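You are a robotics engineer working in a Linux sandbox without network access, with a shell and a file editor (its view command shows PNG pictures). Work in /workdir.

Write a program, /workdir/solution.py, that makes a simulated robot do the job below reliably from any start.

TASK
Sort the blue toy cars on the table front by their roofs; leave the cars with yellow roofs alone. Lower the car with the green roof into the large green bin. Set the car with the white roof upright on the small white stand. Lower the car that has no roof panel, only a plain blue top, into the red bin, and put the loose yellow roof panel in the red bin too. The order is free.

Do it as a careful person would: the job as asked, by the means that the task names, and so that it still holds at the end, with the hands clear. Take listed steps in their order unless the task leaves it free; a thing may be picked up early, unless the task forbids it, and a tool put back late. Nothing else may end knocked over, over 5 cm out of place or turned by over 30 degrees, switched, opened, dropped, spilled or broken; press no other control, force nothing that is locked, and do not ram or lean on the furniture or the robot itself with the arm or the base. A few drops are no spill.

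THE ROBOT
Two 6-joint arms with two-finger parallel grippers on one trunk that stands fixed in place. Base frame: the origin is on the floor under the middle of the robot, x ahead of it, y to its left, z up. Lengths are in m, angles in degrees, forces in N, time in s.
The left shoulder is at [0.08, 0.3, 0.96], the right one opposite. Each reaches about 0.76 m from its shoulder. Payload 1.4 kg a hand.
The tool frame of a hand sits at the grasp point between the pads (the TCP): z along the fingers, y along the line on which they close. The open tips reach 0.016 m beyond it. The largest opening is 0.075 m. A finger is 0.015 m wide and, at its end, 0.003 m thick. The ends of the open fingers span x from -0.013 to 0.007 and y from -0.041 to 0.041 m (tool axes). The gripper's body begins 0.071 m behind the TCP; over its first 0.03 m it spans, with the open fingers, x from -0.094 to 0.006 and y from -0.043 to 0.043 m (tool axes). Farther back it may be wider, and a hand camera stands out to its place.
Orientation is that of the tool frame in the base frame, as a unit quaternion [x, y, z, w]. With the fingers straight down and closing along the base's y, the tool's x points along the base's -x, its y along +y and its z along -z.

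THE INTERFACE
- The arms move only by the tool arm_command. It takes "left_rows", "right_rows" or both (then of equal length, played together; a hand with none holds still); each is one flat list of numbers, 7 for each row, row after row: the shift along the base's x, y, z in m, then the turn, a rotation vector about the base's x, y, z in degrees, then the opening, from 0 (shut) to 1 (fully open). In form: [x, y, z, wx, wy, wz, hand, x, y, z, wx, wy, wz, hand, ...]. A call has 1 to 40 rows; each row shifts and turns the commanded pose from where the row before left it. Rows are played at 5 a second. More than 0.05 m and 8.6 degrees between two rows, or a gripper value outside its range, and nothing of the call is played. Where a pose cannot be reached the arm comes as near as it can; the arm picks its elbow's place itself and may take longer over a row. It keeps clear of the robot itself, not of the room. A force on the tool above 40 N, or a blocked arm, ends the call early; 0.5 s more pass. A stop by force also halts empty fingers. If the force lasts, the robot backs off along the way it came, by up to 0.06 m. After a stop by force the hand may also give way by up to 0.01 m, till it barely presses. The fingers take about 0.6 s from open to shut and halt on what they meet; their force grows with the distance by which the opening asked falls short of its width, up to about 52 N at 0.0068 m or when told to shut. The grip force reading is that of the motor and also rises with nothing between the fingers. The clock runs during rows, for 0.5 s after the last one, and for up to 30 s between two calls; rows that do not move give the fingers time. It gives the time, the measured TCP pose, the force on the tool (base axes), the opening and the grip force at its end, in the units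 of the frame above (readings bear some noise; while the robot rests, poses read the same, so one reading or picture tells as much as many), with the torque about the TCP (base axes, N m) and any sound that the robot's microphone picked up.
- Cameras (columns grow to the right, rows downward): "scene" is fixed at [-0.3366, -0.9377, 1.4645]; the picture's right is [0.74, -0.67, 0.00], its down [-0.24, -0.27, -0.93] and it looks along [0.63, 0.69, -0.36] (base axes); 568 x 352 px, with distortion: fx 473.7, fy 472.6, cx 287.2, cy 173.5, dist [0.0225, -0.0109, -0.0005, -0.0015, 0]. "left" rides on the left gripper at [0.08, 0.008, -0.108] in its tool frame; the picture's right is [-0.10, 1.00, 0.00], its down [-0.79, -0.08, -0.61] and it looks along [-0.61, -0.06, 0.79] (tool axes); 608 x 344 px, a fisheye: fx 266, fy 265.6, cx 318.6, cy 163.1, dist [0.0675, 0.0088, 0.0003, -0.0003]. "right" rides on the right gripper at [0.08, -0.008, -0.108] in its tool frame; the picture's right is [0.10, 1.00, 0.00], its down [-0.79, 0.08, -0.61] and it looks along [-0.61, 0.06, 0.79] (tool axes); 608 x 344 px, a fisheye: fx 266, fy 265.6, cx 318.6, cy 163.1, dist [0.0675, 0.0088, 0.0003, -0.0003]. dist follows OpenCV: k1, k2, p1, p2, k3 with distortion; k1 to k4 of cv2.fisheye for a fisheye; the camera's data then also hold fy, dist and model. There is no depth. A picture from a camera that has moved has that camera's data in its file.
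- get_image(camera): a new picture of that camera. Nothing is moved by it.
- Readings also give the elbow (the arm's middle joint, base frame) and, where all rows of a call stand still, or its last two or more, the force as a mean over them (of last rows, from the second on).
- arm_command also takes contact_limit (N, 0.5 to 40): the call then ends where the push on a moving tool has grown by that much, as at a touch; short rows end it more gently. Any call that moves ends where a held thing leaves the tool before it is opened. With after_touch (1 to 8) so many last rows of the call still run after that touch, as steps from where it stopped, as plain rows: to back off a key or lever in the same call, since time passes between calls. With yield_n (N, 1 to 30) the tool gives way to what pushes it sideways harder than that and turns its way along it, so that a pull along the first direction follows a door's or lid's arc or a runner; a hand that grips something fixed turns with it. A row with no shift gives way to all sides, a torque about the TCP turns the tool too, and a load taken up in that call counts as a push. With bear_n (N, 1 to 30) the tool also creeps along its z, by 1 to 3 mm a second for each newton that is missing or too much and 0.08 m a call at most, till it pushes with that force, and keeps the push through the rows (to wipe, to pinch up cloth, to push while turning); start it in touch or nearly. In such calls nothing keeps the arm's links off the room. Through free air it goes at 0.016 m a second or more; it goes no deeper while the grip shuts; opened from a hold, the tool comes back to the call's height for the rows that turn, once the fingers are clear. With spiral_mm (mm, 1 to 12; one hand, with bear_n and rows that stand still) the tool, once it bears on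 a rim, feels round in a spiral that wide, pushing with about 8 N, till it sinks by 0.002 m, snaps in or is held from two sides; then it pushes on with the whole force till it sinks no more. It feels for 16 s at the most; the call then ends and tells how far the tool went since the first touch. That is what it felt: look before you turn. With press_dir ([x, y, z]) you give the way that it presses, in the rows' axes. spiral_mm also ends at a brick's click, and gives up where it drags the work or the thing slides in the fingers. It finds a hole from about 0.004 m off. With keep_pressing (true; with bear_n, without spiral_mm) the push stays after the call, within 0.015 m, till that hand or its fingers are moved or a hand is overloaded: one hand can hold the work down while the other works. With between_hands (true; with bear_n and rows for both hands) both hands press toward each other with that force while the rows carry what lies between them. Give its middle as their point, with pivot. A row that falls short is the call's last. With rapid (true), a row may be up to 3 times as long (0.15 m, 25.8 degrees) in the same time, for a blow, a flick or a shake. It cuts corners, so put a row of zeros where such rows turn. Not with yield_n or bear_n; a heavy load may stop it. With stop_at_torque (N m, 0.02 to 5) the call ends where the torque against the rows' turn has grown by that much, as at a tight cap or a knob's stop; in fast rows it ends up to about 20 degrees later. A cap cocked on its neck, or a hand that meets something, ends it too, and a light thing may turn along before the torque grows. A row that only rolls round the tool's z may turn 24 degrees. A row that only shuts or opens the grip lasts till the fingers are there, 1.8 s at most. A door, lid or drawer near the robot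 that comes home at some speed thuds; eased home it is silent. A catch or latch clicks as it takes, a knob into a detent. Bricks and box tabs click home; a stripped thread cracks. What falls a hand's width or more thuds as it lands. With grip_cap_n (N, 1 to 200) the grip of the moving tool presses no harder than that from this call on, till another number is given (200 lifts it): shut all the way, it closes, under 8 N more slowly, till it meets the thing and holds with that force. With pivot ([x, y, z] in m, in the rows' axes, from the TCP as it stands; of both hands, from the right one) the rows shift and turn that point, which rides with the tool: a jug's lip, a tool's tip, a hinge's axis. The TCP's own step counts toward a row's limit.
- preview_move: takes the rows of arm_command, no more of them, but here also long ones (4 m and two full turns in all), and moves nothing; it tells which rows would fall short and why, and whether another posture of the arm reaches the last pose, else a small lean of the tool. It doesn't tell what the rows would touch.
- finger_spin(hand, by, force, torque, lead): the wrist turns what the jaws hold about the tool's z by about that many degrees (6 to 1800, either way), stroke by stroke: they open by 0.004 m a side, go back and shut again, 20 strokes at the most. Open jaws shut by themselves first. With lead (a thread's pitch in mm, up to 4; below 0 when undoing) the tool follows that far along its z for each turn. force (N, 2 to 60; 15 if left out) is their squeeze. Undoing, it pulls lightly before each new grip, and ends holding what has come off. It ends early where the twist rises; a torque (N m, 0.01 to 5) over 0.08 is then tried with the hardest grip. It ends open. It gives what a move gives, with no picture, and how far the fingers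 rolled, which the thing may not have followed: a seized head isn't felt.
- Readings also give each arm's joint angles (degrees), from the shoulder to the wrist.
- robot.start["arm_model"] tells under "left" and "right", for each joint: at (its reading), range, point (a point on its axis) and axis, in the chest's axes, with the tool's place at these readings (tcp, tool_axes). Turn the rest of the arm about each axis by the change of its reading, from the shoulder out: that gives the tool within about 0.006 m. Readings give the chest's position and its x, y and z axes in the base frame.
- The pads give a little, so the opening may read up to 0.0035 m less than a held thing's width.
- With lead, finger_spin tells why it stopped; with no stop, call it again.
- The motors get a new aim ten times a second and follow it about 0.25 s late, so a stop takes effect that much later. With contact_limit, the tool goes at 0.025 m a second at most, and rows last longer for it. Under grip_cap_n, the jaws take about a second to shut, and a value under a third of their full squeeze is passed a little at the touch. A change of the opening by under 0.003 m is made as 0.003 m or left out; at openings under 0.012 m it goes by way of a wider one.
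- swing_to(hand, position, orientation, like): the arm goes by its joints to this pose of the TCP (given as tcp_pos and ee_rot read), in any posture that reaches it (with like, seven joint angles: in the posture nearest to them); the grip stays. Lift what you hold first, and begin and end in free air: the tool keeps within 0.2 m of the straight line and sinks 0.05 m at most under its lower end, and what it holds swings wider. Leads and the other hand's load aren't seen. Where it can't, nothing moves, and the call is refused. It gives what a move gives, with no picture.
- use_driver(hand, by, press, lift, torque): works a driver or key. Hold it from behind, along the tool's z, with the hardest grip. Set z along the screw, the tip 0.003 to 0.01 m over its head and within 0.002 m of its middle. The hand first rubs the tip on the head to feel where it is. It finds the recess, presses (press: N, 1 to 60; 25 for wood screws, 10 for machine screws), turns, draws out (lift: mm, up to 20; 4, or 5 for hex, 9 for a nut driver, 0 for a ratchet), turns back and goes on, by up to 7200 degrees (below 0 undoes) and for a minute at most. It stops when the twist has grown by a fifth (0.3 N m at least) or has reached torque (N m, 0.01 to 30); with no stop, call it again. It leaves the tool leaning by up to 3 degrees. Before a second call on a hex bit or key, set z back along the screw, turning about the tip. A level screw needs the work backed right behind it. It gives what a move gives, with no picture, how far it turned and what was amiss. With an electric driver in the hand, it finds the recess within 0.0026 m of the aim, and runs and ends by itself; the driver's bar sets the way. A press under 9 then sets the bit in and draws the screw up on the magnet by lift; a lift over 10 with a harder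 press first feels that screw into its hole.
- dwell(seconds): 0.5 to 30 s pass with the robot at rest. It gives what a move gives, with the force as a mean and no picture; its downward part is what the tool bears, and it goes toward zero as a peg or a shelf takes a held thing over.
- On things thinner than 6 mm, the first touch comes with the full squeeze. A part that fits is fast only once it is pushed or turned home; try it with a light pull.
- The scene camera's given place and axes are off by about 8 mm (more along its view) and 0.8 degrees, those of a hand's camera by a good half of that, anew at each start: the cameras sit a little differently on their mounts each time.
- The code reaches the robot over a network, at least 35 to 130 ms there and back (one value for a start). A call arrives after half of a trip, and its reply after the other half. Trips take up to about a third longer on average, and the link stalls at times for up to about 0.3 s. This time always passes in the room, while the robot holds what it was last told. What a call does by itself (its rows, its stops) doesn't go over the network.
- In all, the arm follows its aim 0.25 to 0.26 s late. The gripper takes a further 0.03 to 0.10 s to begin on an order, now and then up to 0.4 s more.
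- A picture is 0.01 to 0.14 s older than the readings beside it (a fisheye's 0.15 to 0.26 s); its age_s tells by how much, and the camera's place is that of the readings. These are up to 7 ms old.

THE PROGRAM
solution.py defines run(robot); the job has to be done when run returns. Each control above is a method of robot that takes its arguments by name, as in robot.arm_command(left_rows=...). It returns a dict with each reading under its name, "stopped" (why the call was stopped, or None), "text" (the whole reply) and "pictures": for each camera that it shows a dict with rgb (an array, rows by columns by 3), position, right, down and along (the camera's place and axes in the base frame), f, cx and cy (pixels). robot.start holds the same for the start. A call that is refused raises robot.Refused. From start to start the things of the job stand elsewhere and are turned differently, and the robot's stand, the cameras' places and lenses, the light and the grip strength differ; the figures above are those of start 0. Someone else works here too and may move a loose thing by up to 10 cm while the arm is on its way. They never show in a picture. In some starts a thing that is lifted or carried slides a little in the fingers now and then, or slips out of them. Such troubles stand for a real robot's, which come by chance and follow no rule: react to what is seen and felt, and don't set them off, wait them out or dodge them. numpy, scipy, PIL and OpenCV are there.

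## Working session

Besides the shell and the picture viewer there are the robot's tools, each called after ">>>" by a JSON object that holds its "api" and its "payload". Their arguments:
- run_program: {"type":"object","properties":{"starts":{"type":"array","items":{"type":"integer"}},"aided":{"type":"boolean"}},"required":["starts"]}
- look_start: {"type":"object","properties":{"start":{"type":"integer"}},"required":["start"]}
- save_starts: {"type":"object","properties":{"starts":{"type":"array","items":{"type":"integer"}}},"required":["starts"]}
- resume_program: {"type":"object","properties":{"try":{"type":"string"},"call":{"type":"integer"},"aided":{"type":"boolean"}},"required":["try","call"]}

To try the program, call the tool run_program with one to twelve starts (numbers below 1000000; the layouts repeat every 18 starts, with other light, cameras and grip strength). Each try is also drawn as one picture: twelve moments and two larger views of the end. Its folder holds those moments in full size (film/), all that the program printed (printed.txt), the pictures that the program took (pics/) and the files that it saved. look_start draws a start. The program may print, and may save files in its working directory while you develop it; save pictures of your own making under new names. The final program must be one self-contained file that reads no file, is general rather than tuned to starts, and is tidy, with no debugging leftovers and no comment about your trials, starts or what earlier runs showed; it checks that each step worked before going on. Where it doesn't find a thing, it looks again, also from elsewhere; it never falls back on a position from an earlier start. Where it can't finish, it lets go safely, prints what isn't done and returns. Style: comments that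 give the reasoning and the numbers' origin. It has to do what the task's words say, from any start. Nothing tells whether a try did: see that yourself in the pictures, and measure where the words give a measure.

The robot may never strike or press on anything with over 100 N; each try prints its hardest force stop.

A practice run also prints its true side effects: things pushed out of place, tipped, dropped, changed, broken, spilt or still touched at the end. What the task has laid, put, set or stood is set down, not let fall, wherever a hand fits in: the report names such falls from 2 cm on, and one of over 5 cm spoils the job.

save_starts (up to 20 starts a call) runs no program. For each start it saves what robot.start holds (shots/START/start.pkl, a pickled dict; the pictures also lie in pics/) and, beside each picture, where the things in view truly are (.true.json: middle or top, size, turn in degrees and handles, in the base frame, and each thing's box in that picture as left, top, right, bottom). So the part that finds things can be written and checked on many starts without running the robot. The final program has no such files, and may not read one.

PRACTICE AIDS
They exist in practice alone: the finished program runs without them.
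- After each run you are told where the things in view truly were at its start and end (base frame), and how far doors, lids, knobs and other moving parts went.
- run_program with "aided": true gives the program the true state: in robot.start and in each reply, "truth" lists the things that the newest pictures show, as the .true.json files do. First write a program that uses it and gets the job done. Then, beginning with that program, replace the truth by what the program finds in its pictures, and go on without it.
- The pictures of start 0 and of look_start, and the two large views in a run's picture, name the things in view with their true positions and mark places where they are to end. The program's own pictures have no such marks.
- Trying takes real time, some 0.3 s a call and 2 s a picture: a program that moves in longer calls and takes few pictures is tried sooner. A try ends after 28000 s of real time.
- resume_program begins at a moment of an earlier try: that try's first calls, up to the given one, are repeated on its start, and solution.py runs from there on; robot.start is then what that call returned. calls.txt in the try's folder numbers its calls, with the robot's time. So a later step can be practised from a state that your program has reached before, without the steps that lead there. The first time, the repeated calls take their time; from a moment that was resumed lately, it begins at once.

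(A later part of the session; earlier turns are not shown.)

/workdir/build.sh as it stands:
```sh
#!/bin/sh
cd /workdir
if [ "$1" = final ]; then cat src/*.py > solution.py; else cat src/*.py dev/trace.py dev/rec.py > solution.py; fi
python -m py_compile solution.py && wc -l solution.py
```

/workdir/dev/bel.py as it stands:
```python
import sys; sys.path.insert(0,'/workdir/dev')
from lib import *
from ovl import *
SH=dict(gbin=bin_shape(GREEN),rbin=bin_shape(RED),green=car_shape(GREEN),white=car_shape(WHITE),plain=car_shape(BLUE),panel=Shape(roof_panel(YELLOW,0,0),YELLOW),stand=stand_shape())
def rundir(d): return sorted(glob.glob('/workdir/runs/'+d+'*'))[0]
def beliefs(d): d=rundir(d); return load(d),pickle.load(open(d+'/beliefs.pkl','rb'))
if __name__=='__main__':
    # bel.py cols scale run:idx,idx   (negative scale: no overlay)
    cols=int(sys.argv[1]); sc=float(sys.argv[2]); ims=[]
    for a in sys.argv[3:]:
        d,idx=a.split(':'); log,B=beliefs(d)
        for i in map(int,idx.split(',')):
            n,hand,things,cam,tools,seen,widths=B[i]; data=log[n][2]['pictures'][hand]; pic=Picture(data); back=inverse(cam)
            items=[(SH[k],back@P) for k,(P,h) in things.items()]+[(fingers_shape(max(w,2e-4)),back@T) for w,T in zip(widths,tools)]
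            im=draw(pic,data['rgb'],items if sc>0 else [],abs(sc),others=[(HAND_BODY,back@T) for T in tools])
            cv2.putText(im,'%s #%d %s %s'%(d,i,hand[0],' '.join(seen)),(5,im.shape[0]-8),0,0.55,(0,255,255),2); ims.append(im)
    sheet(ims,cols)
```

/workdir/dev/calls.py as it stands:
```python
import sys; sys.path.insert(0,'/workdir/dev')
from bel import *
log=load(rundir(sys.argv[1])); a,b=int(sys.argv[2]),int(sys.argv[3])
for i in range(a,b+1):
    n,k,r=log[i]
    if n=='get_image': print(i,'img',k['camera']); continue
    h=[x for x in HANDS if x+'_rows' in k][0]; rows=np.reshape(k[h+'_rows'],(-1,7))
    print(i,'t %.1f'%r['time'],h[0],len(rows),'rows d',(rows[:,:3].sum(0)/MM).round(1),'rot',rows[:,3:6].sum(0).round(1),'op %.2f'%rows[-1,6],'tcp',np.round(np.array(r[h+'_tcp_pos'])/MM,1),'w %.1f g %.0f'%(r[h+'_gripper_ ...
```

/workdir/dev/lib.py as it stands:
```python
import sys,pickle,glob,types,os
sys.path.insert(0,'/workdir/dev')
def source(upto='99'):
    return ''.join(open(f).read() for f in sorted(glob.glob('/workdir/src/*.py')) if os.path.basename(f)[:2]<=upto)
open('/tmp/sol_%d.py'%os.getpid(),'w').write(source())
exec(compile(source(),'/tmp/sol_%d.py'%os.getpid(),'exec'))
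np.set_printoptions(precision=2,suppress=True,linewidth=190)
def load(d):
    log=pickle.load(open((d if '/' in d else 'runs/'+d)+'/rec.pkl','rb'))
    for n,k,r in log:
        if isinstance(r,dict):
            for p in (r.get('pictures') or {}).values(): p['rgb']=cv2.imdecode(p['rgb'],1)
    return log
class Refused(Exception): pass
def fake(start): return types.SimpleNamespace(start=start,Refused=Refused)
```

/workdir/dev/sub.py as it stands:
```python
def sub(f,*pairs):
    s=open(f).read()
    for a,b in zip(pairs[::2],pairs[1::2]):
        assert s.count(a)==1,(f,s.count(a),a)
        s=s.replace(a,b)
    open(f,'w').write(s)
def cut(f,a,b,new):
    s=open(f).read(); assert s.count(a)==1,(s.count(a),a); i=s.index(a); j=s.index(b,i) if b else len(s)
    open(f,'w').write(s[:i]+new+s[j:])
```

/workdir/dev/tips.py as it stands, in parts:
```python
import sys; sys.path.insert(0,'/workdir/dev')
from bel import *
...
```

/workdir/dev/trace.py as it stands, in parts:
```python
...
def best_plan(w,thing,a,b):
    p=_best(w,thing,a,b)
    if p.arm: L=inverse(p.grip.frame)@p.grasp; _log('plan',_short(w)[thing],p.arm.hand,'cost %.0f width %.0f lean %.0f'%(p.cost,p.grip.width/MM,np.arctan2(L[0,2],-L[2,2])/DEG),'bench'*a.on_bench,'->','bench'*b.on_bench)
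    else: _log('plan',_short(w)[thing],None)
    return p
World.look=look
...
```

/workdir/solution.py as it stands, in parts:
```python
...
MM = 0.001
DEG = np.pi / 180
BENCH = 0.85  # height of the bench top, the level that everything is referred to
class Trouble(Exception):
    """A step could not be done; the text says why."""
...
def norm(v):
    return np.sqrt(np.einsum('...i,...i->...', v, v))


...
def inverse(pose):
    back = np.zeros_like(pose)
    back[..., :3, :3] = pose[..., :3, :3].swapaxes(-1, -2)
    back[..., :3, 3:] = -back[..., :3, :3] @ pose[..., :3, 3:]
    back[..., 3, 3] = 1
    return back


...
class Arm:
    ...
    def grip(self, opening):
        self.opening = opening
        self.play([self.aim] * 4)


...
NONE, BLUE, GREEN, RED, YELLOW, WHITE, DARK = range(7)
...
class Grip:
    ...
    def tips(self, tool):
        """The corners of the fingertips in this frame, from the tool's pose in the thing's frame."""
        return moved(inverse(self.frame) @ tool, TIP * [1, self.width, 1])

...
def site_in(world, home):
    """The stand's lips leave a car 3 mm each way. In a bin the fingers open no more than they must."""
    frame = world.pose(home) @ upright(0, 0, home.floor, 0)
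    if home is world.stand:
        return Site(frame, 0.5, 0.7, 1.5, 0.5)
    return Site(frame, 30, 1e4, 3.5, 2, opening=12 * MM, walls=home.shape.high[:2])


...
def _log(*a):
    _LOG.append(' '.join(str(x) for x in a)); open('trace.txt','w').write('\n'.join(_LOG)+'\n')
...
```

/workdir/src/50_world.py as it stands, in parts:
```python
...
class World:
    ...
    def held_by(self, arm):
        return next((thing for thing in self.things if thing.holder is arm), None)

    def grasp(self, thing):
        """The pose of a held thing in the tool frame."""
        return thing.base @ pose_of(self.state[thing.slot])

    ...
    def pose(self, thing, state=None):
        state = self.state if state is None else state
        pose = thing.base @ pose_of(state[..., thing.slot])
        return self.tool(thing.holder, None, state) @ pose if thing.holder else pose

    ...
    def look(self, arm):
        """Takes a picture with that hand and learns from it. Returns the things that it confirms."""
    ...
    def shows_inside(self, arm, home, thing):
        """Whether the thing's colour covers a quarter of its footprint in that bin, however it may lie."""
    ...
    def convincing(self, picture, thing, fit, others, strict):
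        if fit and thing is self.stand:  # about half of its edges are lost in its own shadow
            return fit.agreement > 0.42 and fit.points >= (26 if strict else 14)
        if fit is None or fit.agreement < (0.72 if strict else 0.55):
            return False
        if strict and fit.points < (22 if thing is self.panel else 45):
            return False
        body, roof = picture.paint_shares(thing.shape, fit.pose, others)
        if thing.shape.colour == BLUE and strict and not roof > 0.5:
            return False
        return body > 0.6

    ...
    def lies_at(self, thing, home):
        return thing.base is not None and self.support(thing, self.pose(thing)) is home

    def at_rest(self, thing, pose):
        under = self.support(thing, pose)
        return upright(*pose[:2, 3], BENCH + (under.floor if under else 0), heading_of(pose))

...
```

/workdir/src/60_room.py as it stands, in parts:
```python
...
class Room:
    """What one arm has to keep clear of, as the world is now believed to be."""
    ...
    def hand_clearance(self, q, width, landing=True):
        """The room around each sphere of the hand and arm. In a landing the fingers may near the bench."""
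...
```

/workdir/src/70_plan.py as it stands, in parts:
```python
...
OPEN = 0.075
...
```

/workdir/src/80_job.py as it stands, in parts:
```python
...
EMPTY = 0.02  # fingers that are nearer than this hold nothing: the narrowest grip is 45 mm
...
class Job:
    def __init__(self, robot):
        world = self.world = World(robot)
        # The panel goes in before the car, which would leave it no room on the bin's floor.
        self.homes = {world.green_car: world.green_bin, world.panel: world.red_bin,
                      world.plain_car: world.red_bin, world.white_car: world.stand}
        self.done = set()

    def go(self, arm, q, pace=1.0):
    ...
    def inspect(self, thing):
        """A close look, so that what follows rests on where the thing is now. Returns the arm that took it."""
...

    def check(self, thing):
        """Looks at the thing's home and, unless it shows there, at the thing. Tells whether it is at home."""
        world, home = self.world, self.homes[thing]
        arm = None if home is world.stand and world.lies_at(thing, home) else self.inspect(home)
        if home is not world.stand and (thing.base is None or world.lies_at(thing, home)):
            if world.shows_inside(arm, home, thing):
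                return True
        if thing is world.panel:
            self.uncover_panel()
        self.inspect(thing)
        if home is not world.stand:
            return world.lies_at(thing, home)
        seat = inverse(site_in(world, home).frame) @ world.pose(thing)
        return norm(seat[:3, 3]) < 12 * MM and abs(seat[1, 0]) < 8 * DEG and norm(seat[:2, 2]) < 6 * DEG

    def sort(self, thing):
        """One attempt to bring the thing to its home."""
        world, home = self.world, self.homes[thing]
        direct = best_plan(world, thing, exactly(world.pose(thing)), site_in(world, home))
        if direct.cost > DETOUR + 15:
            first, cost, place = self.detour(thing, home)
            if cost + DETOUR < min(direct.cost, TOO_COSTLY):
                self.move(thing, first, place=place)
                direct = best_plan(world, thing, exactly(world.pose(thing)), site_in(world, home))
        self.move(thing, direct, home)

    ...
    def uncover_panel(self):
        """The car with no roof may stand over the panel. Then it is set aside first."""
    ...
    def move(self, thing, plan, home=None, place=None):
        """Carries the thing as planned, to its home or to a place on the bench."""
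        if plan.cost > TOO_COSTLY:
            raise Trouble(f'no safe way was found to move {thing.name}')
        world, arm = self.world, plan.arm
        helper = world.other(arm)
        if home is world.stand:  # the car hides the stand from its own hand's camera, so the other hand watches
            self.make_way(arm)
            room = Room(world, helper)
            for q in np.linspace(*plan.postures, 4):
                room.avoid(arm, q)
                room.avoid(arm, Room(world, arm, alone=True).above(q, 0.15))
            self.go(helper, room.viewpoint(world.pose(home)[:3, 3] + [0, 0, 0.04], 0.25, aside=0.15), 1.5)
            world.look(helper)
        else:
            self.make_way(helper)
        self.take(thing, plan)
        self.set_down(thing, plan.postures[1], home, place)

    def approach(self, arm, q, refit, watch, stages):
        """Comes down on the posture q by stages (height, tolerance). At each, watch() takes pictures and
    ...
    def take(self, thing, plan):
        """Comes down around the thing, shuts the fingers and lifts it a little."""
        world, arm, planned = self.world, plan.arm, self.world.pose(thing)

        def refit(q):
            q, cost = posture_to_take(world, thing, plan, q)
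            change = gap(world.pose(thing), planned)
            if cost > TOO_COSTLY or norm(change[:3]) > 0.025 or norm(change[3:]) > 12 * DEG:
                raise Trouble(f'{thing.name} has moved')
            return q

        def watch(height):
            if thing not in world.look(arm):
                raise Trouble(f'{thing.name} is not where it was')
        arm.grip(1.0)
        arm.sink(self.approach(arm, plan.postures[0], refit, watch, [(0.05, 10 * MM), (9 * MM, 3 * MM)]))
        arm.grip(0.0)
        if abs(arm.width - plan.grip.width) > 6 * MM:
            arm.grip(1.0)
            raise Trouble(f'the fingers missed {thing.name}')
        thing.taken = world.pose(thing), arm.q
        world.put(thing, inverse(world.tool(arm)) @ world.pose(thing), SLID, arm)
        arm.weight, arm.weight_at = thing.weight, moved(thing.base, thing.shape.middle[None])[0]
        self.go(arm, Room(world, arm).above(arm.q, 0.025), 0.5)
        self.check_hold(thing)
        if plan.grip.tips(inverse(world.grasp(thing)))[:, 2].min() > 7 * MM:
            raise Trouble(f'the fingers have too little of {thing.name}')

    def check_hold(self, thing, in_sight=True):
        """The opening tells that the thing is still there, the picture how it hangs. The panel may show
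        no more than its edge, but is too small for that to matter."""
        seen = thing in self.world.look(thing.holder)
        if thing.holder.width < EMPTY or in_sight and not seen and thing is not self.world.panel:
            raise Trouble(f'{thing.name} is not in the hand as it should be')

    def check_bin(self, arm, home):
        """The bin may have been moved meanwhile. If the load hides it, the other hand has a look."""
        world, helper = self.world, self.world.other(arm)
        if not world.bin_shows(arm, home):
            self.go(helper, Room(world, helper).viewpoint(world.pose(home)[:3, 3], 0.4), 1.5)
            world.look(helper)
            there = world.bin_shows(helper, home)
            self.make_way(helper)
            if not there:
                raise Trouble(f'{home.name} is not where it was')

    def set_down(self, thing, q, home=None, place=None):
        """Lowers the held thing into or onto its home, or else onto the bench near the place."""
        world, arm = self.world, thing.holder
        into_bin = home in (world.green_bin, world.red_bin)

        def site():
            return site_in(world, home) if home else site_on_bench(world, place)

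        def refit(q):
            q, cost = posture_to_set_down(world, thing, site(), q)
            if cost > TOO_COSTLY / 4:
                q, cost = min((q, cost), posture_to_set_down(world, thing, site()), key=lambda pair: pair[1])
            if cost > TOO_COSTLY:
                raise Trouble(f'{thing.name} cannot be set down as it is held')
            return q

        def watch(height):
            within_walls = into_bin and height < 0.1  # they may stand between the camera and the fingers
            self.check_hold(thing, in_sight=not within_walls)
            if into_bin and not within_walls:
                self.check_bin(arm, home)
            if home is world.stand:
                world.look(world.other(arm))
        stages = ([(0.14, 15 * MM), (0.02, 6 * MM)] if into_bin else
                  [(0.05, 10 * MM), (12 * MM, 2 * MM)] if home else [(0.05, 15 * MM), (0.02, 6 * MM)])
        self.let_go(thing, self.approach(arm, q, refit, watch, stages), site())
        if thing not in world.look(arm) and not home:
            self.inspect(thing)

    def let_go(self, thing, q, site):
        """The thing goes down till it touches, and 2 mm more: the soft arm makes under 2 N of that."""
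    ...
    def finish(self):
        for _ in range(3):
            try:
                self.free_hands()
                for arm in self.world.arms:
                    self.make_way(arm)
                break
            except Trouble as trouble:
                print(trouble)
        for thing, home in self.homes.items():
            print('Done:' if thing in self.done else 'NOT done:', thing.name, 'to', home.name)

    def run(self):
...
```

View /workdir/v/a.png

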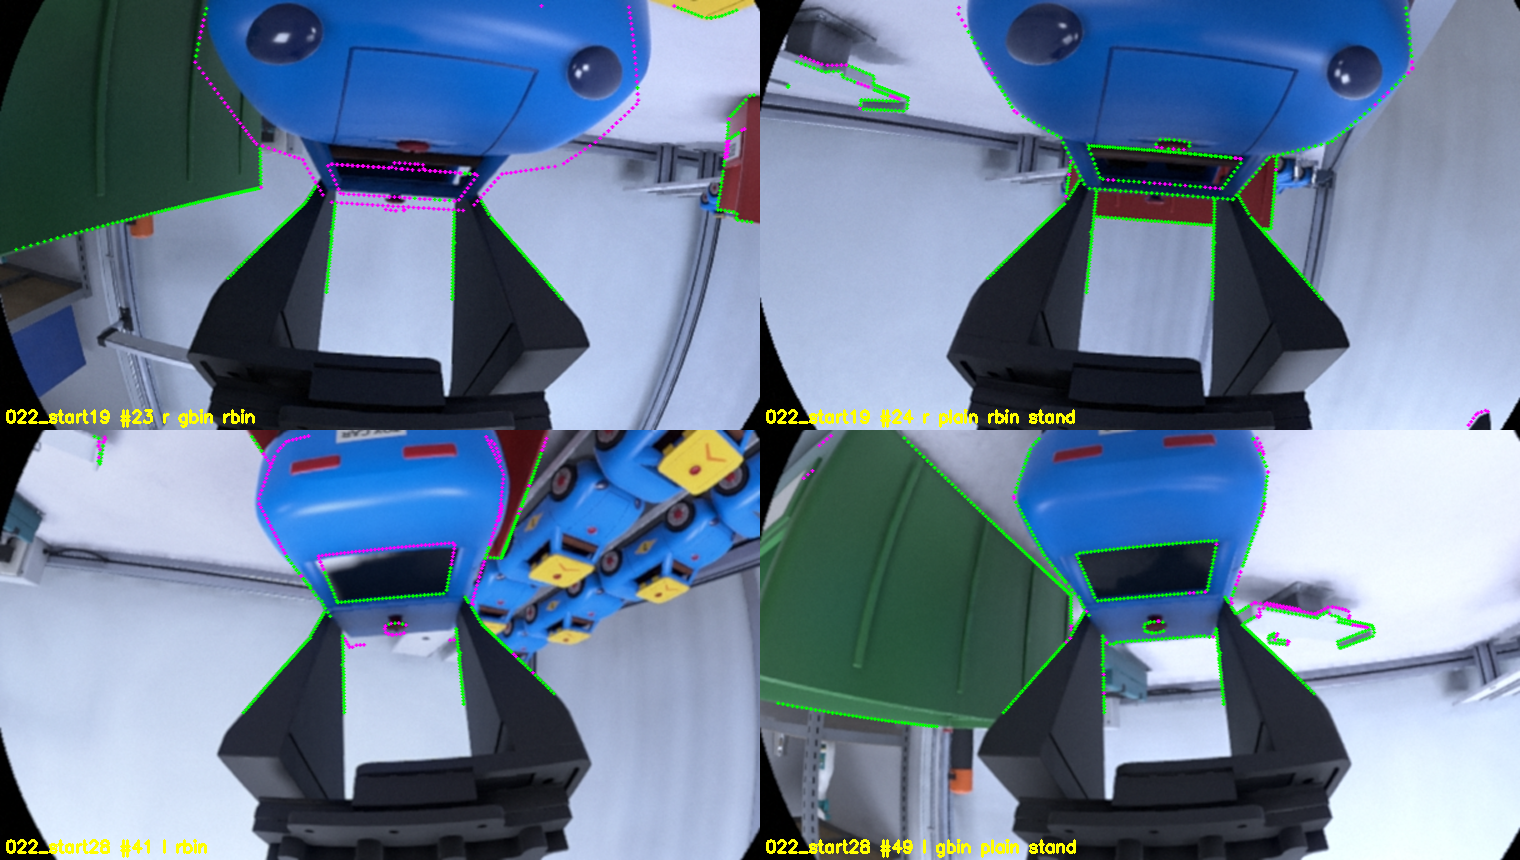

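```bash
cd /workdir && export OMP_NUM_THREADS=1; sed -n 20,52p runs/019_start4/trace.txt | cut -c1-110; python dev/bel.py 2 -1.3 015_start4:66,78 019_start4:20,22
```

```text
  look#17 call 44 r tcp [ 0.486 -0.424  1.033] w 55.5 white gbin stand
  look#18 call 46 r tcp [ 0.484 -0.424  1.048] w 55.5 white gbin stand
  look#19 call 48 r tcp [ 0.484 -0.424  1.063] w 55.5 white gbin stand
  look#20 call 50 r tcp [ 0.485 -0.424  1.078] w 55.5 white gbin stand
  look#21 call 52 r tcp [ 0.485 -0.423  1.093] w 55.5 white gbin stand
  look#22 call 54 r tcp [ 0.486 -0.423  1.11 ] w 55.5 white gbin stand
  look#23 call 56 r tcp [ 0.486 -0.423  1.125] w 55.5 white gbin stand
  look#24 call 58 r tcp [ 0.485 -0.422  1.139] w 55.5 white gbin stand
  look#25 call 60 r tcp [ 0.491 -0.423  1.153] w 55.5 white gbin stand
  look#26 call 68 r tcp [ 0.529 -0.252  0.98 ] w 55.5 gbin white stand
  look#27 call 71 r tcp [ 0.542 -0.252  0.979] w 55.5 gbin white stand
  look#28 call 75 r tcp [ 0.461 -0.266  1.017] w 74.9
  look#29 call 77 r tcp [ 0.461 -0.265  1.017] w 74.9
  look#30 call 80 l tcp [ 0.466 -0.139  1.005] w 74.9
  look#31 call 83 r tcp [ 0.463 -0.264  1.021] w 74.9
  look#32 call 85 r tcp [ 0.349 -0.318  1.011] w 74.9 stand
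  look#33 call 87 r tcp [ 0.539 -0.281  1.016] w 74.9 gbin
  look#34 call 89 r tcp [ 0.362 -0.198  1.013] w 74.9 gbin
  look#35 call 91 r tcp [ 0.54  -0.213  1.016] w 74.9 stand
  look#36 call 93 r tcp [ 0.381 -0.419  1.01 ] w 74.9 stand
  look#37 call 95 r tcp [ 0.546 -0.426  1.009] w 74.9 gbin
  look#38 call 97 r tcp [ 0.386 -0.063  1.004] w 74.9 rbin
  look#39 call 99 r tcp [ 0.554 -0.067  1.012] w 74.9 stand
  look#40 call 102 l tcp [0.383 0.187 1.007] w 74.9 rbin gbin
  look#41 call 104 l tcp [0.549 0.183 1.003] w 74.9 gbin stand
  look#42 call 106 l tcp [0.36  0.29  1.005] w 74.9 rbin gbin stand
  look#43 call 108 l tcp [0.547 0.28  1.006] w 74.9 rbin gbin
  look#44 call 110 l tcp [0.35  0.436 1.01 ] w 74.9 rbin
  look#45 call 112 l tcp [0.513 0.43  1.014] w 74.9 rbin
TROUBLE the car with the white roof was not found
  look#46 call 115 r tcp [ 0.458 -0.261  1.021] w 74.9
  look#47 call 118 l tcp [ 0.463 -0.137  1.006] w 74.9
  look#48 call 121 r tcp [ 0.461 -0.264  1.02 ] w 74.9
```

View /workdir/v/a.png

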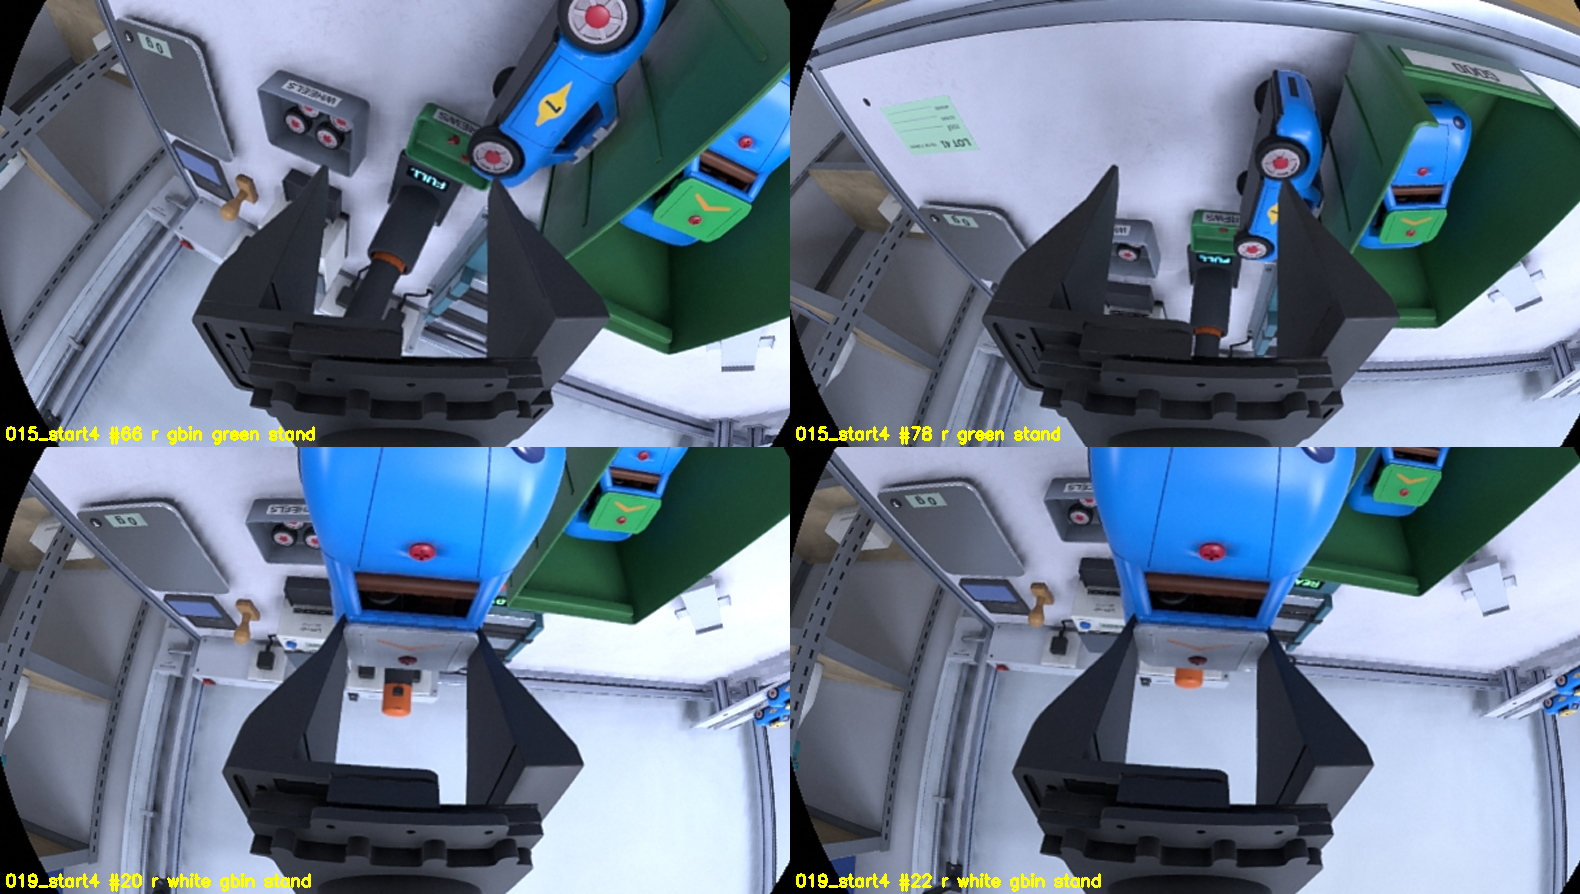

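```bash
cd /workdir && python - <<'E'
import sys; sys.path.insert(0,'/workdir/dev')
from sub import *
sub('src/50_world.py',
'''        if thing.shape.colour == BLUE and strict and not roof > 0.5:
''','''        if thing.shape.colour == BLUE and strict and not thing.holder and not roof > 0.5:
''')
f='src/80_job.py'
sub(f,'''        self.done = set()
''','''        self.laid = set()  # what the hands have set down at its home, rather than lost there
        self.done = set()  # what a look has then confirmed
''')
cut(f,'    def check(self, thing):','    def sort(self, thing):','''    def check(self, thing):
        """Fresh looks at the thing and its home. Tells whether it has been laid there and still is."""
        world, home = self.world, self.homes[thing]
        if home is world.stand and thing in self.laid:
            self.inspect(thing)
            seat = inverse(site_in(world, home).frame) @ world.pose(thing)
            return norm(seat[:3, 3]) < 12 * MM and abs(seat[1, 0]) < 8 * DEG and norm(seat[:2, 2]) < 6 * DEG
        arm = self.inspect(home)
        if thing in self.laid and world.shows_inside(arm, home, thing):
            return True
        if thing is world.panel:
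            self.uncover_panel()
        self.inspect(thing)
        return thing in self.laid and world.lies_at(thing, home)

''')
sub(f,'''        def watch(height):
            if thing not in world.look(arm):
                raise Trouble(f'{thing.name} is not where it was')
''','''        def watch(height):
            if thing not in world.look(arm) and not world.in_bin(thing):  # a bin's wall may hide it
                raise Trouble(f'{thing.name} is not where it was')
''',
'''        thing.taken = world.pose(thing), arm.q
''','''        thing.taken = world.pose(thing), arm.q
        self.laid.discard(thing)
''',
'''        self.check_hold(thing)
        if plan.grip.tips(inverse(world.grasp(thing)))[:, 2].min() > 7 * MM:
''','''        self.check_hold(thing)
        if plan.grip.tips(inverse(world.grasp(thing)))[:, 2].min() > 5 * MM:
''')
cut(f,'    def check_hold(','    def check_bin(','''    def check_hold(self, thing):
        """The opening tells that the thing is still there, the picture how it hangs. The panel may show
        no more than its edge, but is too small for that to matter, and a bin's wall may hide the load."""
        world = self.world
        seen = thing in world.look(thing.holder)
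        if thing.holder.width < EMPTY or not (seen or thing is world.panel or world.in_bin(thing)):
            raise Trouble(f'{thing.name} is not in the hand as it should be')

''')
sub(f,'''            within_walls = into_bin and height < 0.1  # they may stand between the camera and the fingers
            self.check_hold(thing, in_sight=not within_walls)
            if into_bin and not within_walls:
                self.check_bin(arm, home)
''','''            self.check_hold(thing)
            if into_bin and height > 0.1:
                self.check_bin(arm, home)
''',
'''        stages = ([(0.14, 15 * MM), (0.02, 6 * MM)] if into_bin else
                  [(0.05, 10 * MM), (12 * MM, 2 * MM)] if home else [(0.05, 15 * MM), (0.02, 6 * MM)])
        self.let_go(thing, self.approach(arm, q, refit, watch, stages), site())
''','''        if home is world.stand:
            stages = [(0.05, 10 * MM), (12 * MM, 2 * MM)]
        elif into_bin and not world.lies_at(thing, home):
            stages = [(0.14, 15 * MM), (0.02, 6 * MM)]
        else:
            stages = [(0.02, 6 * MM)]
        self.let_go(thing, self.approach(arm, q, refit, watch, stages), site())
        if home:
            self.laid.add(thing)
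''')
sub('src/50_world.py','''    def at_rest(self, thing, pose):''','''    def in_bin(self, thing):
        low = self.pose(thing)[2, 3] < BENCH + 0.07
        return low and (self.lies_at(thing, self.green_bin) or self.lies_at(thing, self.red_bin))

    def at_rest(self, thing, pose):''')
E
./build.sh
cat > /tmp/inj1.py <<'E'

# fault injection: the fingers open once while the load hangs over its bin
_ch=Job.check_bin; _once=set()
def _cb(s,arm,home):
    t=s.world.held_by(arm)
    if t not in _once:
        _once.add(t); _log('INJECT'); arm.grip(1.0); arm.grip(0.0); raise Trouble('injected')
    return _ch(s,arm,home)
Job.check_bin=_cb
E
cat /tmp/inj1.py >> solution.py
```

```text
1720 solution.py
```

>>> {"api": "run_program", "payload": {"starts": [2,3], "aided": true}}

```text
start 2: the program ran to its end; ended at 726 s after 499 calls; force stops 0; side effects: car was dropped, not set down; car was dropped, not set down; car/roof was dropped, not set down; toy car was let fall 13 cm into its place; toy car was let fall 16 cm into its place; car roof was let fall 14 cm into its place; picture: runs/025_start2/film.png
truly, at the start (base frame, m): toy car middle [0.475, -0.095, 0.885], turned -90.0 degrees; good parts bin middle [0.505, -0.25, 0.912], turned -90.0 degrees; toy car middle [0.475, -0.42, 0.885], turned -90.0 degrees; car stand top [0.687, 0.042, 0.888], turned -35.0 degrees; toy car middle [0.49, 0.113, 0.885], turned -82.0 degrees; reject bin middle [0.498, 0.354, 0.912], turned 15.0 degrees; car roof middle [0.488, 0.06, 0.853], turned -88.0 degrees; front left wheel middle [0.426, -0.457, 0.867], turned to 0.0 degrees (shut 0.0, open 360.0); front right wheel middle [0.436, 0.142, 0.867], turned to -69.4 degrees (shut 0.0, open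 360.0); car roof middle [0.492, -0.42, 0.911], turned -90.0 degrees; front left wheel middle [0.447, 0.069, 0.867], turned to -69.5 degrees (shut 0.0, open 360.0); rear left wheel middle [0.526, -0.457, 0.867], turned to 0.0 degrees (shut 0.0, open 360.0); front left wheel middle [0.473, 0.575, 0.878], turned to 0.1 degrees (shut 0.0, open 360.0); rear left wheel middle [0.546, 0.083, 0.867], turned to -118.0 degrees (shut 0.0, open 360.0); car roof middle [0.532, 0.611, 0.933], turned -90.0 degrees; toy car middle [0.519, 0.612, 0.904], turned -90.0 degrees
truly, at the end (base frame, m): toy car middle [0.506, -0.248, 0.889], turned 96.0 degrees; good parts bin middle [0.505, -0.25, 0.912], turned -90.0 degrees; toy car middle [0.686, 0.041, 0.915], turned -35.0 degrees; toy car middle [0.607, 0.352, 0.889], turned -163.0 degrees; reject bin middle [0.59, 0.372, 0.912], turned 15.0 degrees; car roof middle [0.488, -0.25, 0.915], turned 96.0 degrees; rear left wheel middle [0.586, 0.292, 0.871], turned to -179.9 degrees (shut 0.0, open 360.0); bonnet screw middle [0.597, 0.384, 0.897], turned -163.0 degrees; front left wheel middle [0.473, 0.575, 0.878], turned to 0.1 degrees (shut 0.0, open 360.0); bonnet screw middle [0.485, 0.612, 0.907], turned -90.0 degrees; spare screw middle [0.62, -0.376, 0.858], turned 10.0 degrees
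truly, parts that move: front left wheel turns from 0 (shut) to 360 (open) degrees: 0 at the start, 0 to 0 on the way, 0 at the end; front right wheel turns from 0 (shut) to 360 (open) degrees: -69.4 at the start, -71.6 to 0 on the way, -3.1 at the end; front left wheel turns from 0 (shut) to 360 (open) degrees: -69.5 at the start, -69.5 to -69.5 on the way, -69.5 at the end; rear left wheel turns from 0 (shut) to 360 (open) degrees: 0 at the start, 0 to 0 on the way, 0 at the end; front left wheel turns from 0 (shut) to 360 (open) degrees: 0.1 at the start, 0.1 to 0.1 on the way, 0.1 at the end; rear left wheel turns from 0 (shut) to 360 (open) degrees: -118 at the start, -118 to -118 on the way, -118 at the end; rear left wheel turns from 0 (shut) to 360 (open) degrees: 0 at the start, -179.9 to 0.1 on the way, -179.9 at the end; front left wheel turns from 0 (shut) to 360 (open) degrees: 0 at the start, 0 to 0.6 on the way, 0.6 at the end
injected
injected
the left hand did not get into place
the fingers missed the loose yellow roof panel
the left hand did not get into place
the left hand did not get into place
the left hand did not get into place
the left hand did not get into place
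injected
Done: the car with the green roof to the green bin
NOT done: the loose yellow roof panel to the red bin
Done: the car with no roof panel to the red bin
Done: the car with the white roof to the white stand

start 3: the program ran to its end; ended at 766 s after 514 calls; force stops 0; side effects: reject bin was pushed out of place; car was dropped, not set down; car was dropped, not set down; car/roof was dropped, not set down; toy car was let fall 12 cm into its place; toy car was let fall 13 cm into its place; picture: runs/025_start3/film.png
truly, at the start (base frame, m): toy car middle [0.475, -0.095, 0.885], turned -90.0 degrees; good parts bin middle [0.505, -0.25, 0.912], turned -90.0 degrees; toy car middle [0.475, -0.42, 0.885], turned -90.0 degrees; car stand top [0.687, 0.042, 0.888], turned -35.0 degrees; toy car middle [0.47, 0.161, 0.885], turned -43.0 degrees; reject bin middle [0.512, 0.415, 0.912], turned -150.0 degrees; car roof middle [0.488, 0.06, 0.853], turned -90.0 degrees; front right wheel middle [0.41, 0.151, 0.867], turned to 0.3 degrees (shut 0.0, open 360.0); rear right wheel middle [0.478, 0.223, 0.867], turned to 0.3 degrees (shut 0.0, open 360.0); front left wheel middle [0.426, -0.457, 0.867], turned to 0.0 degrees (shut 0.0, open 360.0); car roof middle [0.492, -0.42, 0.911], turned -90.0 degrees; front left wheel middle [0.463, 0.1, 0.867], turned to 0.3 degrees (shut 0.0, open 360.0); rear left wheel middle [0.532, 0.173, 0.867], turned to 0.3 degrees (shut 0.0, open 360.0); rear left wheel middle [0.526, -0.457, 0.867], turned to 0.0 degrees (shut 0.0, open 360.0); front left wheel middle [0.473, 0.575, 0.878], turned to 0.1 degrees (shut 0.0, open 360.0); car roof middle [0.532, 0.611, 0.933], turned -90.0 degrees
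truly, at the end (base frame, m): toy car middle [0.56, -0.237, 0.889], turned -81.0 degrees; good parts bin middle [0.559, -0.24, 0.912], turned -90.0 degrees; toy car middle [0.685, 0.04, 0.915], turned -35.0 degrees; car stand top [0.687, 0.042, 0.888], turned -35.0 degrees; toy car middle [0.559, 0.453, 0.89], turned -152.0 degrees; reject bin middle [0.565, 0.431, 0.912], turned -151.0 degrees; car roof middle [0.577, -0.235, 0.915], turned -81.0 degrees; roof screw middle [0.57, 0.432, 0.918], turned -152.0 degrees; front left wheel middle [0.473, 0.575, 0.878], turned to 0.1 degrees (shut 0.0, open 360.0); bonnet screw middle [0.485, 0.612, 0.907], turned -90.0 degrees; car roof middle [0.532, 0.611, 0.933], turned -90.0 degrees
truly, parts that move: front right wheel turns from 0 (shut) to 360 (open) degrees: 0.3 at the start, -36.2 to 20.8 on the way, -1.6 at the end; rear right wheel turns from 0 (shut) to 360 (open) degrees: 0.3 at the start, -186.1 to 2.2 on the way, -0.7 at the end; front left wheel turns from 0 (shut) to 360 (open) degrees: 0 at the start, 0 to 0 on the way, 0 at the end; front left wheel turns from 0 (shut) to 360 (open) degrees: 0.3 at the start, 0.3 to 0.3 on the way, 0.3 at the end; rear left wheel turns from 0 (shut) to 360 (open) degrees: 0.3 at the start, 0.3 to 0.3 on the way, 0.3 at the end; rear left wheel turns from 0 (shut) to 360 (open) degrees: 0 at the start, 0 to 0 on the way, 0 at the end; front left wheel turns from 0 (shut) to 360 (open) degrees: 0.1 at the start, 0.1 to 0.1 on the way, 0.1 at the end; front left wheel turns from 0 (shut) to 360 (open) degrees: 0 at the start, 0 to 0 on the way, 0 at the end
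injected
injected
the left hand did not get into place
the left hand did not get into place
the fingers missed the loose yellow roof panel
the left hand did not get into place
the left hand did not get into place
the left hand did not get into place
injected
Done: the car with the green roof to the green bin
NOT done: the loose yellow roof panel to the red bin
Done: the car with no roof panel to the red bin
Done: the car with the white roof to the white stand
```

```bash
cd /workdir && sed -n 12,40p runs/025_start3/trace.txt | cut -c1-110; grep -A8 "SET_DOWN plain" runs/022_start22/trace.txt | cut -c1-100; python dev/calls.py 022_start22 24 48 | cut -c1-150
```

```text
plan green right cost 10 width 57 lean 14  -> 
TAKE green
  look#11 call 29 r tcp [ 0.491 -0.093  0.96 ] w 75.0 green rbin plain stand panel
  look#12 call 32 r tcp [ 0.49  -0.094  0.927] w 75.0 green plain panel
  look#13 call 36 r tcp [ 0.487 -0.095  0.943] w 55.7 green plain panel
SET_DOWN green
  look#14 call 38 r tcp [ 0.534 -0.217  1.068] w 55.7 gbin green stand
INJECT
TROUBLE injected
  look#15 call 45 r tcp [ 0.446 -0.252  1.029] w 74.6 white plain panel green
  look#16 call 47 r tcp [ 0.516 -0.231  1.012] w 74.6 gbin green white
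plan green right cost 59 width 57 lean 42  -> 
plan green right cost 729 width 57 lean 11 bench -> 
plan green right cost 52 width 57 lean 43  -> bench
TAKE green
  look#17 call 50 r tcp [ 0.585 -0.247  0.974] w 74.6 gbin green
  look#18 call 52 r tcp [ 0.588 -0.251  0.933] w 74.6 gbin green
  look#19 call 56 r tcp [ 0.589 -0.251  0.942] w 55.3 gbin green
SET_DOWN green
  look#20 call 59 r tcp [ 0.564 -0.24   0.949] w 55.3 gbin green
  look#21 call 62 r tcp [ 0.563 -0.239  0.926] w 55.3 gbin green
  look#22 call 65 r tcp [ 0.563 -0.24   0.961] w 67.3 gbin green
  look#23 call 67 r tcp [ 0.447 -0.25   1.032] w 67.3 white green plain panel
  look#24 call 70 l tcp [0.439 0.445 1.05 ] w 75.0 rbin
  look#25 call 72 l tcp [0.411 0.187 1.009] w 75.0 rbin plain gbin panel
plan plain left cost 3 width 52 lean 24 bench -> 
plan plain left cost 1 width 52 lean 32  -> bench
TAKE plain
  look#26 call 75 l tcp [0.473 0.162 0.966] w 75.0 plain rbin stand
SET_DOWN plain
  look#23 call 64 l tcp [ 0.459 -0.07   0.964] w 50.5 gbin plain stand panel
  look#24 call 70 l tcp [ 0.459 -0.072  0.945] w 50.5 gbin plain stand panel
  look#25 call 78 l tcp [ 0.464 -0.069  0.934] w 50.5 gbin plain stand panel
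  look#26 call 81 l tcp [ 0.46  -0.069  0.92 ] w 50.5 gbin plain stand panel
  look#27 call 84 l tcp [ 0.459 -0.068  0.97 ] w 74.5 gbin plain stand panel
  look#28 call 86 l tcp [0.426 0.099 1.005] w 74.5 rbin gbin plain stand panel
plan panel left cost 1 width 45 lean 24  -> 
TAKE panel
--
SET_DOWN plain
  look#42 call 134 l tcp [0.455 0.451 1.072] w 50.5 rbin plain
  look#43 call 137 l tcp [0.473 0.45  0.95 ] w 50.5 rbin plain
  look#44 call 140 l tcp [0.472 0.453 0.923] w 50.5 rbin
  look#45 call 143 l tcp [0.47  0.455 0.962] w 62.7 rbin plain
  look#46 call 145 l tcp [0.432 0.362 1.049] w 62.7 rbin plain
  look#47 call 147 l tcp [0.589 0.075 1.005] w 62.7 rbin stand
  look#48 call 150 r tcp [ 0.41  -0.407  1.006] w 67.6 white green stand
plan white right cost 9 width 57 lean 68  -> 
24 img right
25 t 43.7 r 4 rows d [0. 0. 0.] rot [0. 0. 0.] op 1.00 tcp [ 407.9 -106.3 1005.9] w 74.9 g 0 F [3. 2. 1.] 
26 t 46.6 r 11 rows d [ 77.3  15.5 -37.1] rot [ 31.4 -14.4 -50.6] op 1.00 tcp [484.7 -88.9 968.6] w 74.9 g 0 F [4. 3. 1.] 
27 img right
28 t 48.6 r 4 rows d [ -0.1  -2.5 -46.7] rot [-0.4  1.2 -0.1] op 1.00 tcp [484.7 -92.  930.2] w 74.9 g 0 F [-5. -3. -1.] 
29 img right
30 t 50.4 r 3 rows d [ -0.8  -2.  -10.8] rot [-0.6  0.2 -0.6] op 1.00 tcp [484.9 -94.6 919.7] w 74.9 g 0 F [-0.  1.  1.] 
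31 t 52.0 r 4 rows d [0. 0. 0.] rot [0. 0. 0.] op 0.00 tcp [485.1 -94.2 919.7] w 55.5 g 56 F [-2. -1.  2.] 
32 t 53.6 r 5 rows d [ 6.   0.5 45.8] rot [ 1.6 -2.8 -0.2] op 0.00 tcp [486.9 -96.3 943.6] w 55.5 g 56 F [ 0.  1. -4.] 
33 img right
34 t 59.6 r 23 rows d [  28.5 -167.6  124.9] rot [23.4 -8.5  6.8] op 0.00 tcp [ 517.4 -266.1 1070.6] w 55.9 g 56 F [5. 0. 1.] 
35 img right
36 t 66.7 r 29 rows d [   7.9    8.5 -133.2] rot [-27.6  10.4 -13.2] op 0.00 tcp [ 524.8 -253.   950.4] w 55.9 g 56 F [ 1.  0. -0.] 
37 t 67.7 r 1 rows d [-2.6  1.5 -2.8] rot [-0.1  0.6  0.1] op 0.00 tcp [ 523.5 -252.2  947. ] w 55.9 g 56 F [ 1. -0. -0.] 
38 img right
39 t 69.8 r 5 rows d [  0.3  -1.3 -22.5] rot [ 0.1 -0.3 -0.3] op 0.00 tcp [ 524.3 -252.7  925.9] w 55.9 g 56 F [ 2. -0.  2.] 
40 t 70.8 r 2 rows d [-8.6 -0.9 -9.9] rot [-0.3  2.6  0. ] op 0.00 tcp [ 524.1 -252.2  925.2] w 55.9 g 57 F [-2. -0.  1.] 
41 img right
42 t 72.8 r 4 rows d [0. 0. 0.] rot [0. 0. 0.] op 0.91 tcp [ 522.1 -252.7  924.1] w 67.6 g 0 F [-0. -0.  1.] 
43 t 74.9 r 7 rows d [ 4.7  1.9 53.6] rot [ 1.4 -2.2  0.1] op 0.91 tcp [ 520.9 -251.7  961.7] w 67.6 g 0 F [ 0.  1. -2.] 
44 img right
45 t 78.1 r 10 rows d [-120.9   -9.9   67.5] rot [-6.1 17.3 21.2] op 0.91 tcp [ 404.1 -264.5 1033.8] w 67.6 g 0 F [4. 1. 2.] 
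46 img right
47 t 80.4 r 6 rows d [-132.5  -38.1   90. ] rot [  5.9 -14.  -13.6] op 0.91 tcp [ 266.4 -299.9 1127.8] w 67.6 g 0 F [-1.  0. -3.] 
48 t 85.3 l 21 rows d [169.1  62.6 -76.1] rot [-33.5  10.6  84.4] op 1.00 tcp [ 436.   364.1 1053.7] w 74.9 g 0 F [-1. -0. -1.] 
```

```bash
cd /workdir && python - <<'E'
import sys; sys.path.insert(0,'/workdir/dev')
from sub import *
f='src/80_job.py'
sub(f,'''        self.laid = set()  # what the hands have set down at its home, rather than lost there
        self.done = set()  # what a look has then confirmed
''','''        self.laid = set()  # what the hands have set down at its home, rather than lost there
        self.done = set()  # what a look has shown at its home
''')
cut(f,'    def check(self, thing):','    def sort(self, thing):','''    def check(self, thing):
        """Fresh looks at the thing and its home. Tells whether it is there."""
        world, home = self.world, self.homes[thing]
        if home is world.stand:
            if not world.lies_at(thing, home):
                self.inspect(home)
            self.inspect(thing)
            seat = inverse(site_in(world, home).frame) @ world.pose(thing)
            return norm(seat[:3, 3]) < 12 * MM and abs(seat[1, 0]) < 8 * DEG and norm(seat[:2, 2]) < 6 * DEG
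        arm = self.inspect(home)
        if (thing.base is None or world.lies_at(thing, home)) and world.shows_inside(arm, home, thing):
            return True
        if thing is world.panel:
            self.uncover_panel()
        self.inspect(thing)
        return world.lies_at(thing, home)

''')
sub(f,'''        elif into_bin and not world.lies_at(thing, home):
            stages = [(0.14, 15 * MM), (0.02, 6 * MM)]
        else:
            stages = [(0.02, 6 * MM)]
''','''        else:
            stages = [(0.14, 15 * MM)] * into_bin + [(0.02, 6 * MM)]
''',
'''            print('Done:' if thing in self.done else 'NOT done:', thing.name, 'to', home.name)
''','''            if thing not in self.done:
                print(f'NOT done: {thing.name} has not been brought to {home.name}')
            elif thing not in self.laid:
                print(f'NOT done as asked: {thing.name} got to {home.name} without being set down there')
            else:
                print(f'Done: {thing.name} has been set down in its place, {home.name}')
''')
sub('dev/trace.py','''    if p.arm: L=inverse(p.grip.frame)@p.grasp; _log(''','''    if p.arm:
        R=Room(w,p.arm,but=thing,alone=True); c=[R.hand_clearance(q,min(OPEN,p.grip.width+s.opening)).min()/MM for q,s in zip(p.postures,(a,b))]
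        L=inverse(p.grip.frame)@p.grasp; _log('clear %.0f %.0f'%tuple(c),''')
E
./build.sh; cat dev/tplan.py | head -40
```

```text
1727 solution.py
import sys; sys.path.insert(0,'dev')
from lib import *
from layouts import *
import time
def world_for(s):
    st=pickle.load(open(f'shots/{s}/start.pkl','rb')); w=World(fake(st))
    for k,(x,y,h) in layout(s).items(): w.put(getattr(w,k),upright(x,y,BENCH,h*DEG),UNKNOWN)
    for a in w.arms: a.q=a.rest
    w.mark_out(); return w
def bin_site(w,b): return Site(w.pose(b)@upright(0,0,0.005,0),30,1e4,8,2,opening=0.012)
def describe(w,th,p,tgt):
    g=p.grip; loc=inverse(g.frame)@p.grasp; s='%s %s cost %4.0f lean %3.0f side %2.0f'%(p.arm.hand[0],'L' if g.width<0.05 else 'X',p.cost,np.arctan2(loc[0,2],-loc[2,2])/DEG,loc[2,1]/DEG)
    for q,o in zip(p.postures,(OPEN,min(OPEN,g.width+tgt.opening))): s+=' | clr %2.0f elb %3.0f'%(p.room.hand_clearance(q,o).min()/MM,q[2]/DEG)
    P=w.tool(p.arm,p.postures[1])@inverse(p.grasp); L=inverse(tgt.frame)@P
    s+=' load %2.0f fall %2.0f tilt %2.0f'%(p.room.load_clearance(th,P).min()/MM,(moved(L,th.shape.middle[None])[0,2]-th.shape.middle[2])/MM,np.arccos(min(1,L[2,2]))/DEG)
    return s
if __name__=='__main__':
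  for s in (list(map(int,sys.argv[2:])) or STARTS):
    w=world_for(s)
    for key,th,tgt,arms in (('g',w.green_car,bin_site(w,w.green_bin),[1]),('c',w.plain_car,bin_site(w,w.red_bin),[0]),('p',w.panel,bin_site(w,w.red_bin),[0])):
        if key not in sys.argv[1]: continue
        if key=='p': w.plain_car.base=None
        t=time.time(); P=sorted([p for i in arms for p in plans_for(w,w.arms[i],th,exactly(w.pose(th)),tgt)],key=lambda p:p.cost)
        print(s,key,'%.0fs'%(time.time()-t),describe(w,th,P[0],tgt) if P else None,[round(p.cost) for p in P[1:]],flush=True)

    if 's' in sys.argv[1]:
        w.green_car.base=w.plain_car.base=w.panel.base=None; th=w.white_car
        tgt=Site(w.pose(w.stand)@upright(0,0,0.031,0),0.5,0.7,1.5,0.7)
        mid=(w.pose(w.green_bin)+w.pose(w.red_bin))[:3,3]/2
        stage=Site(upright(mid[0],mid[1],BENCH,0),80,1e4,0.3,0.3,on_bench=True)
        for nm,src in(('direct',exactly(w.pose(th))),('staged',stage)):
            t=time.time(); P=sorted([p for a in w.arms for p in plans_for(w,a,th,src,tgt)],key=lambda p:p.cost)
            for p in P[:2]:
                S=w.tool(p.arm,p.postures[0])@inverse(p.grasp)
                print(s,nm,'%.0fs'%(time.time()-t),describe(w,th,p,tgt),S[:2,3],round(heading_of(S)/DEG),flush=True)
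```

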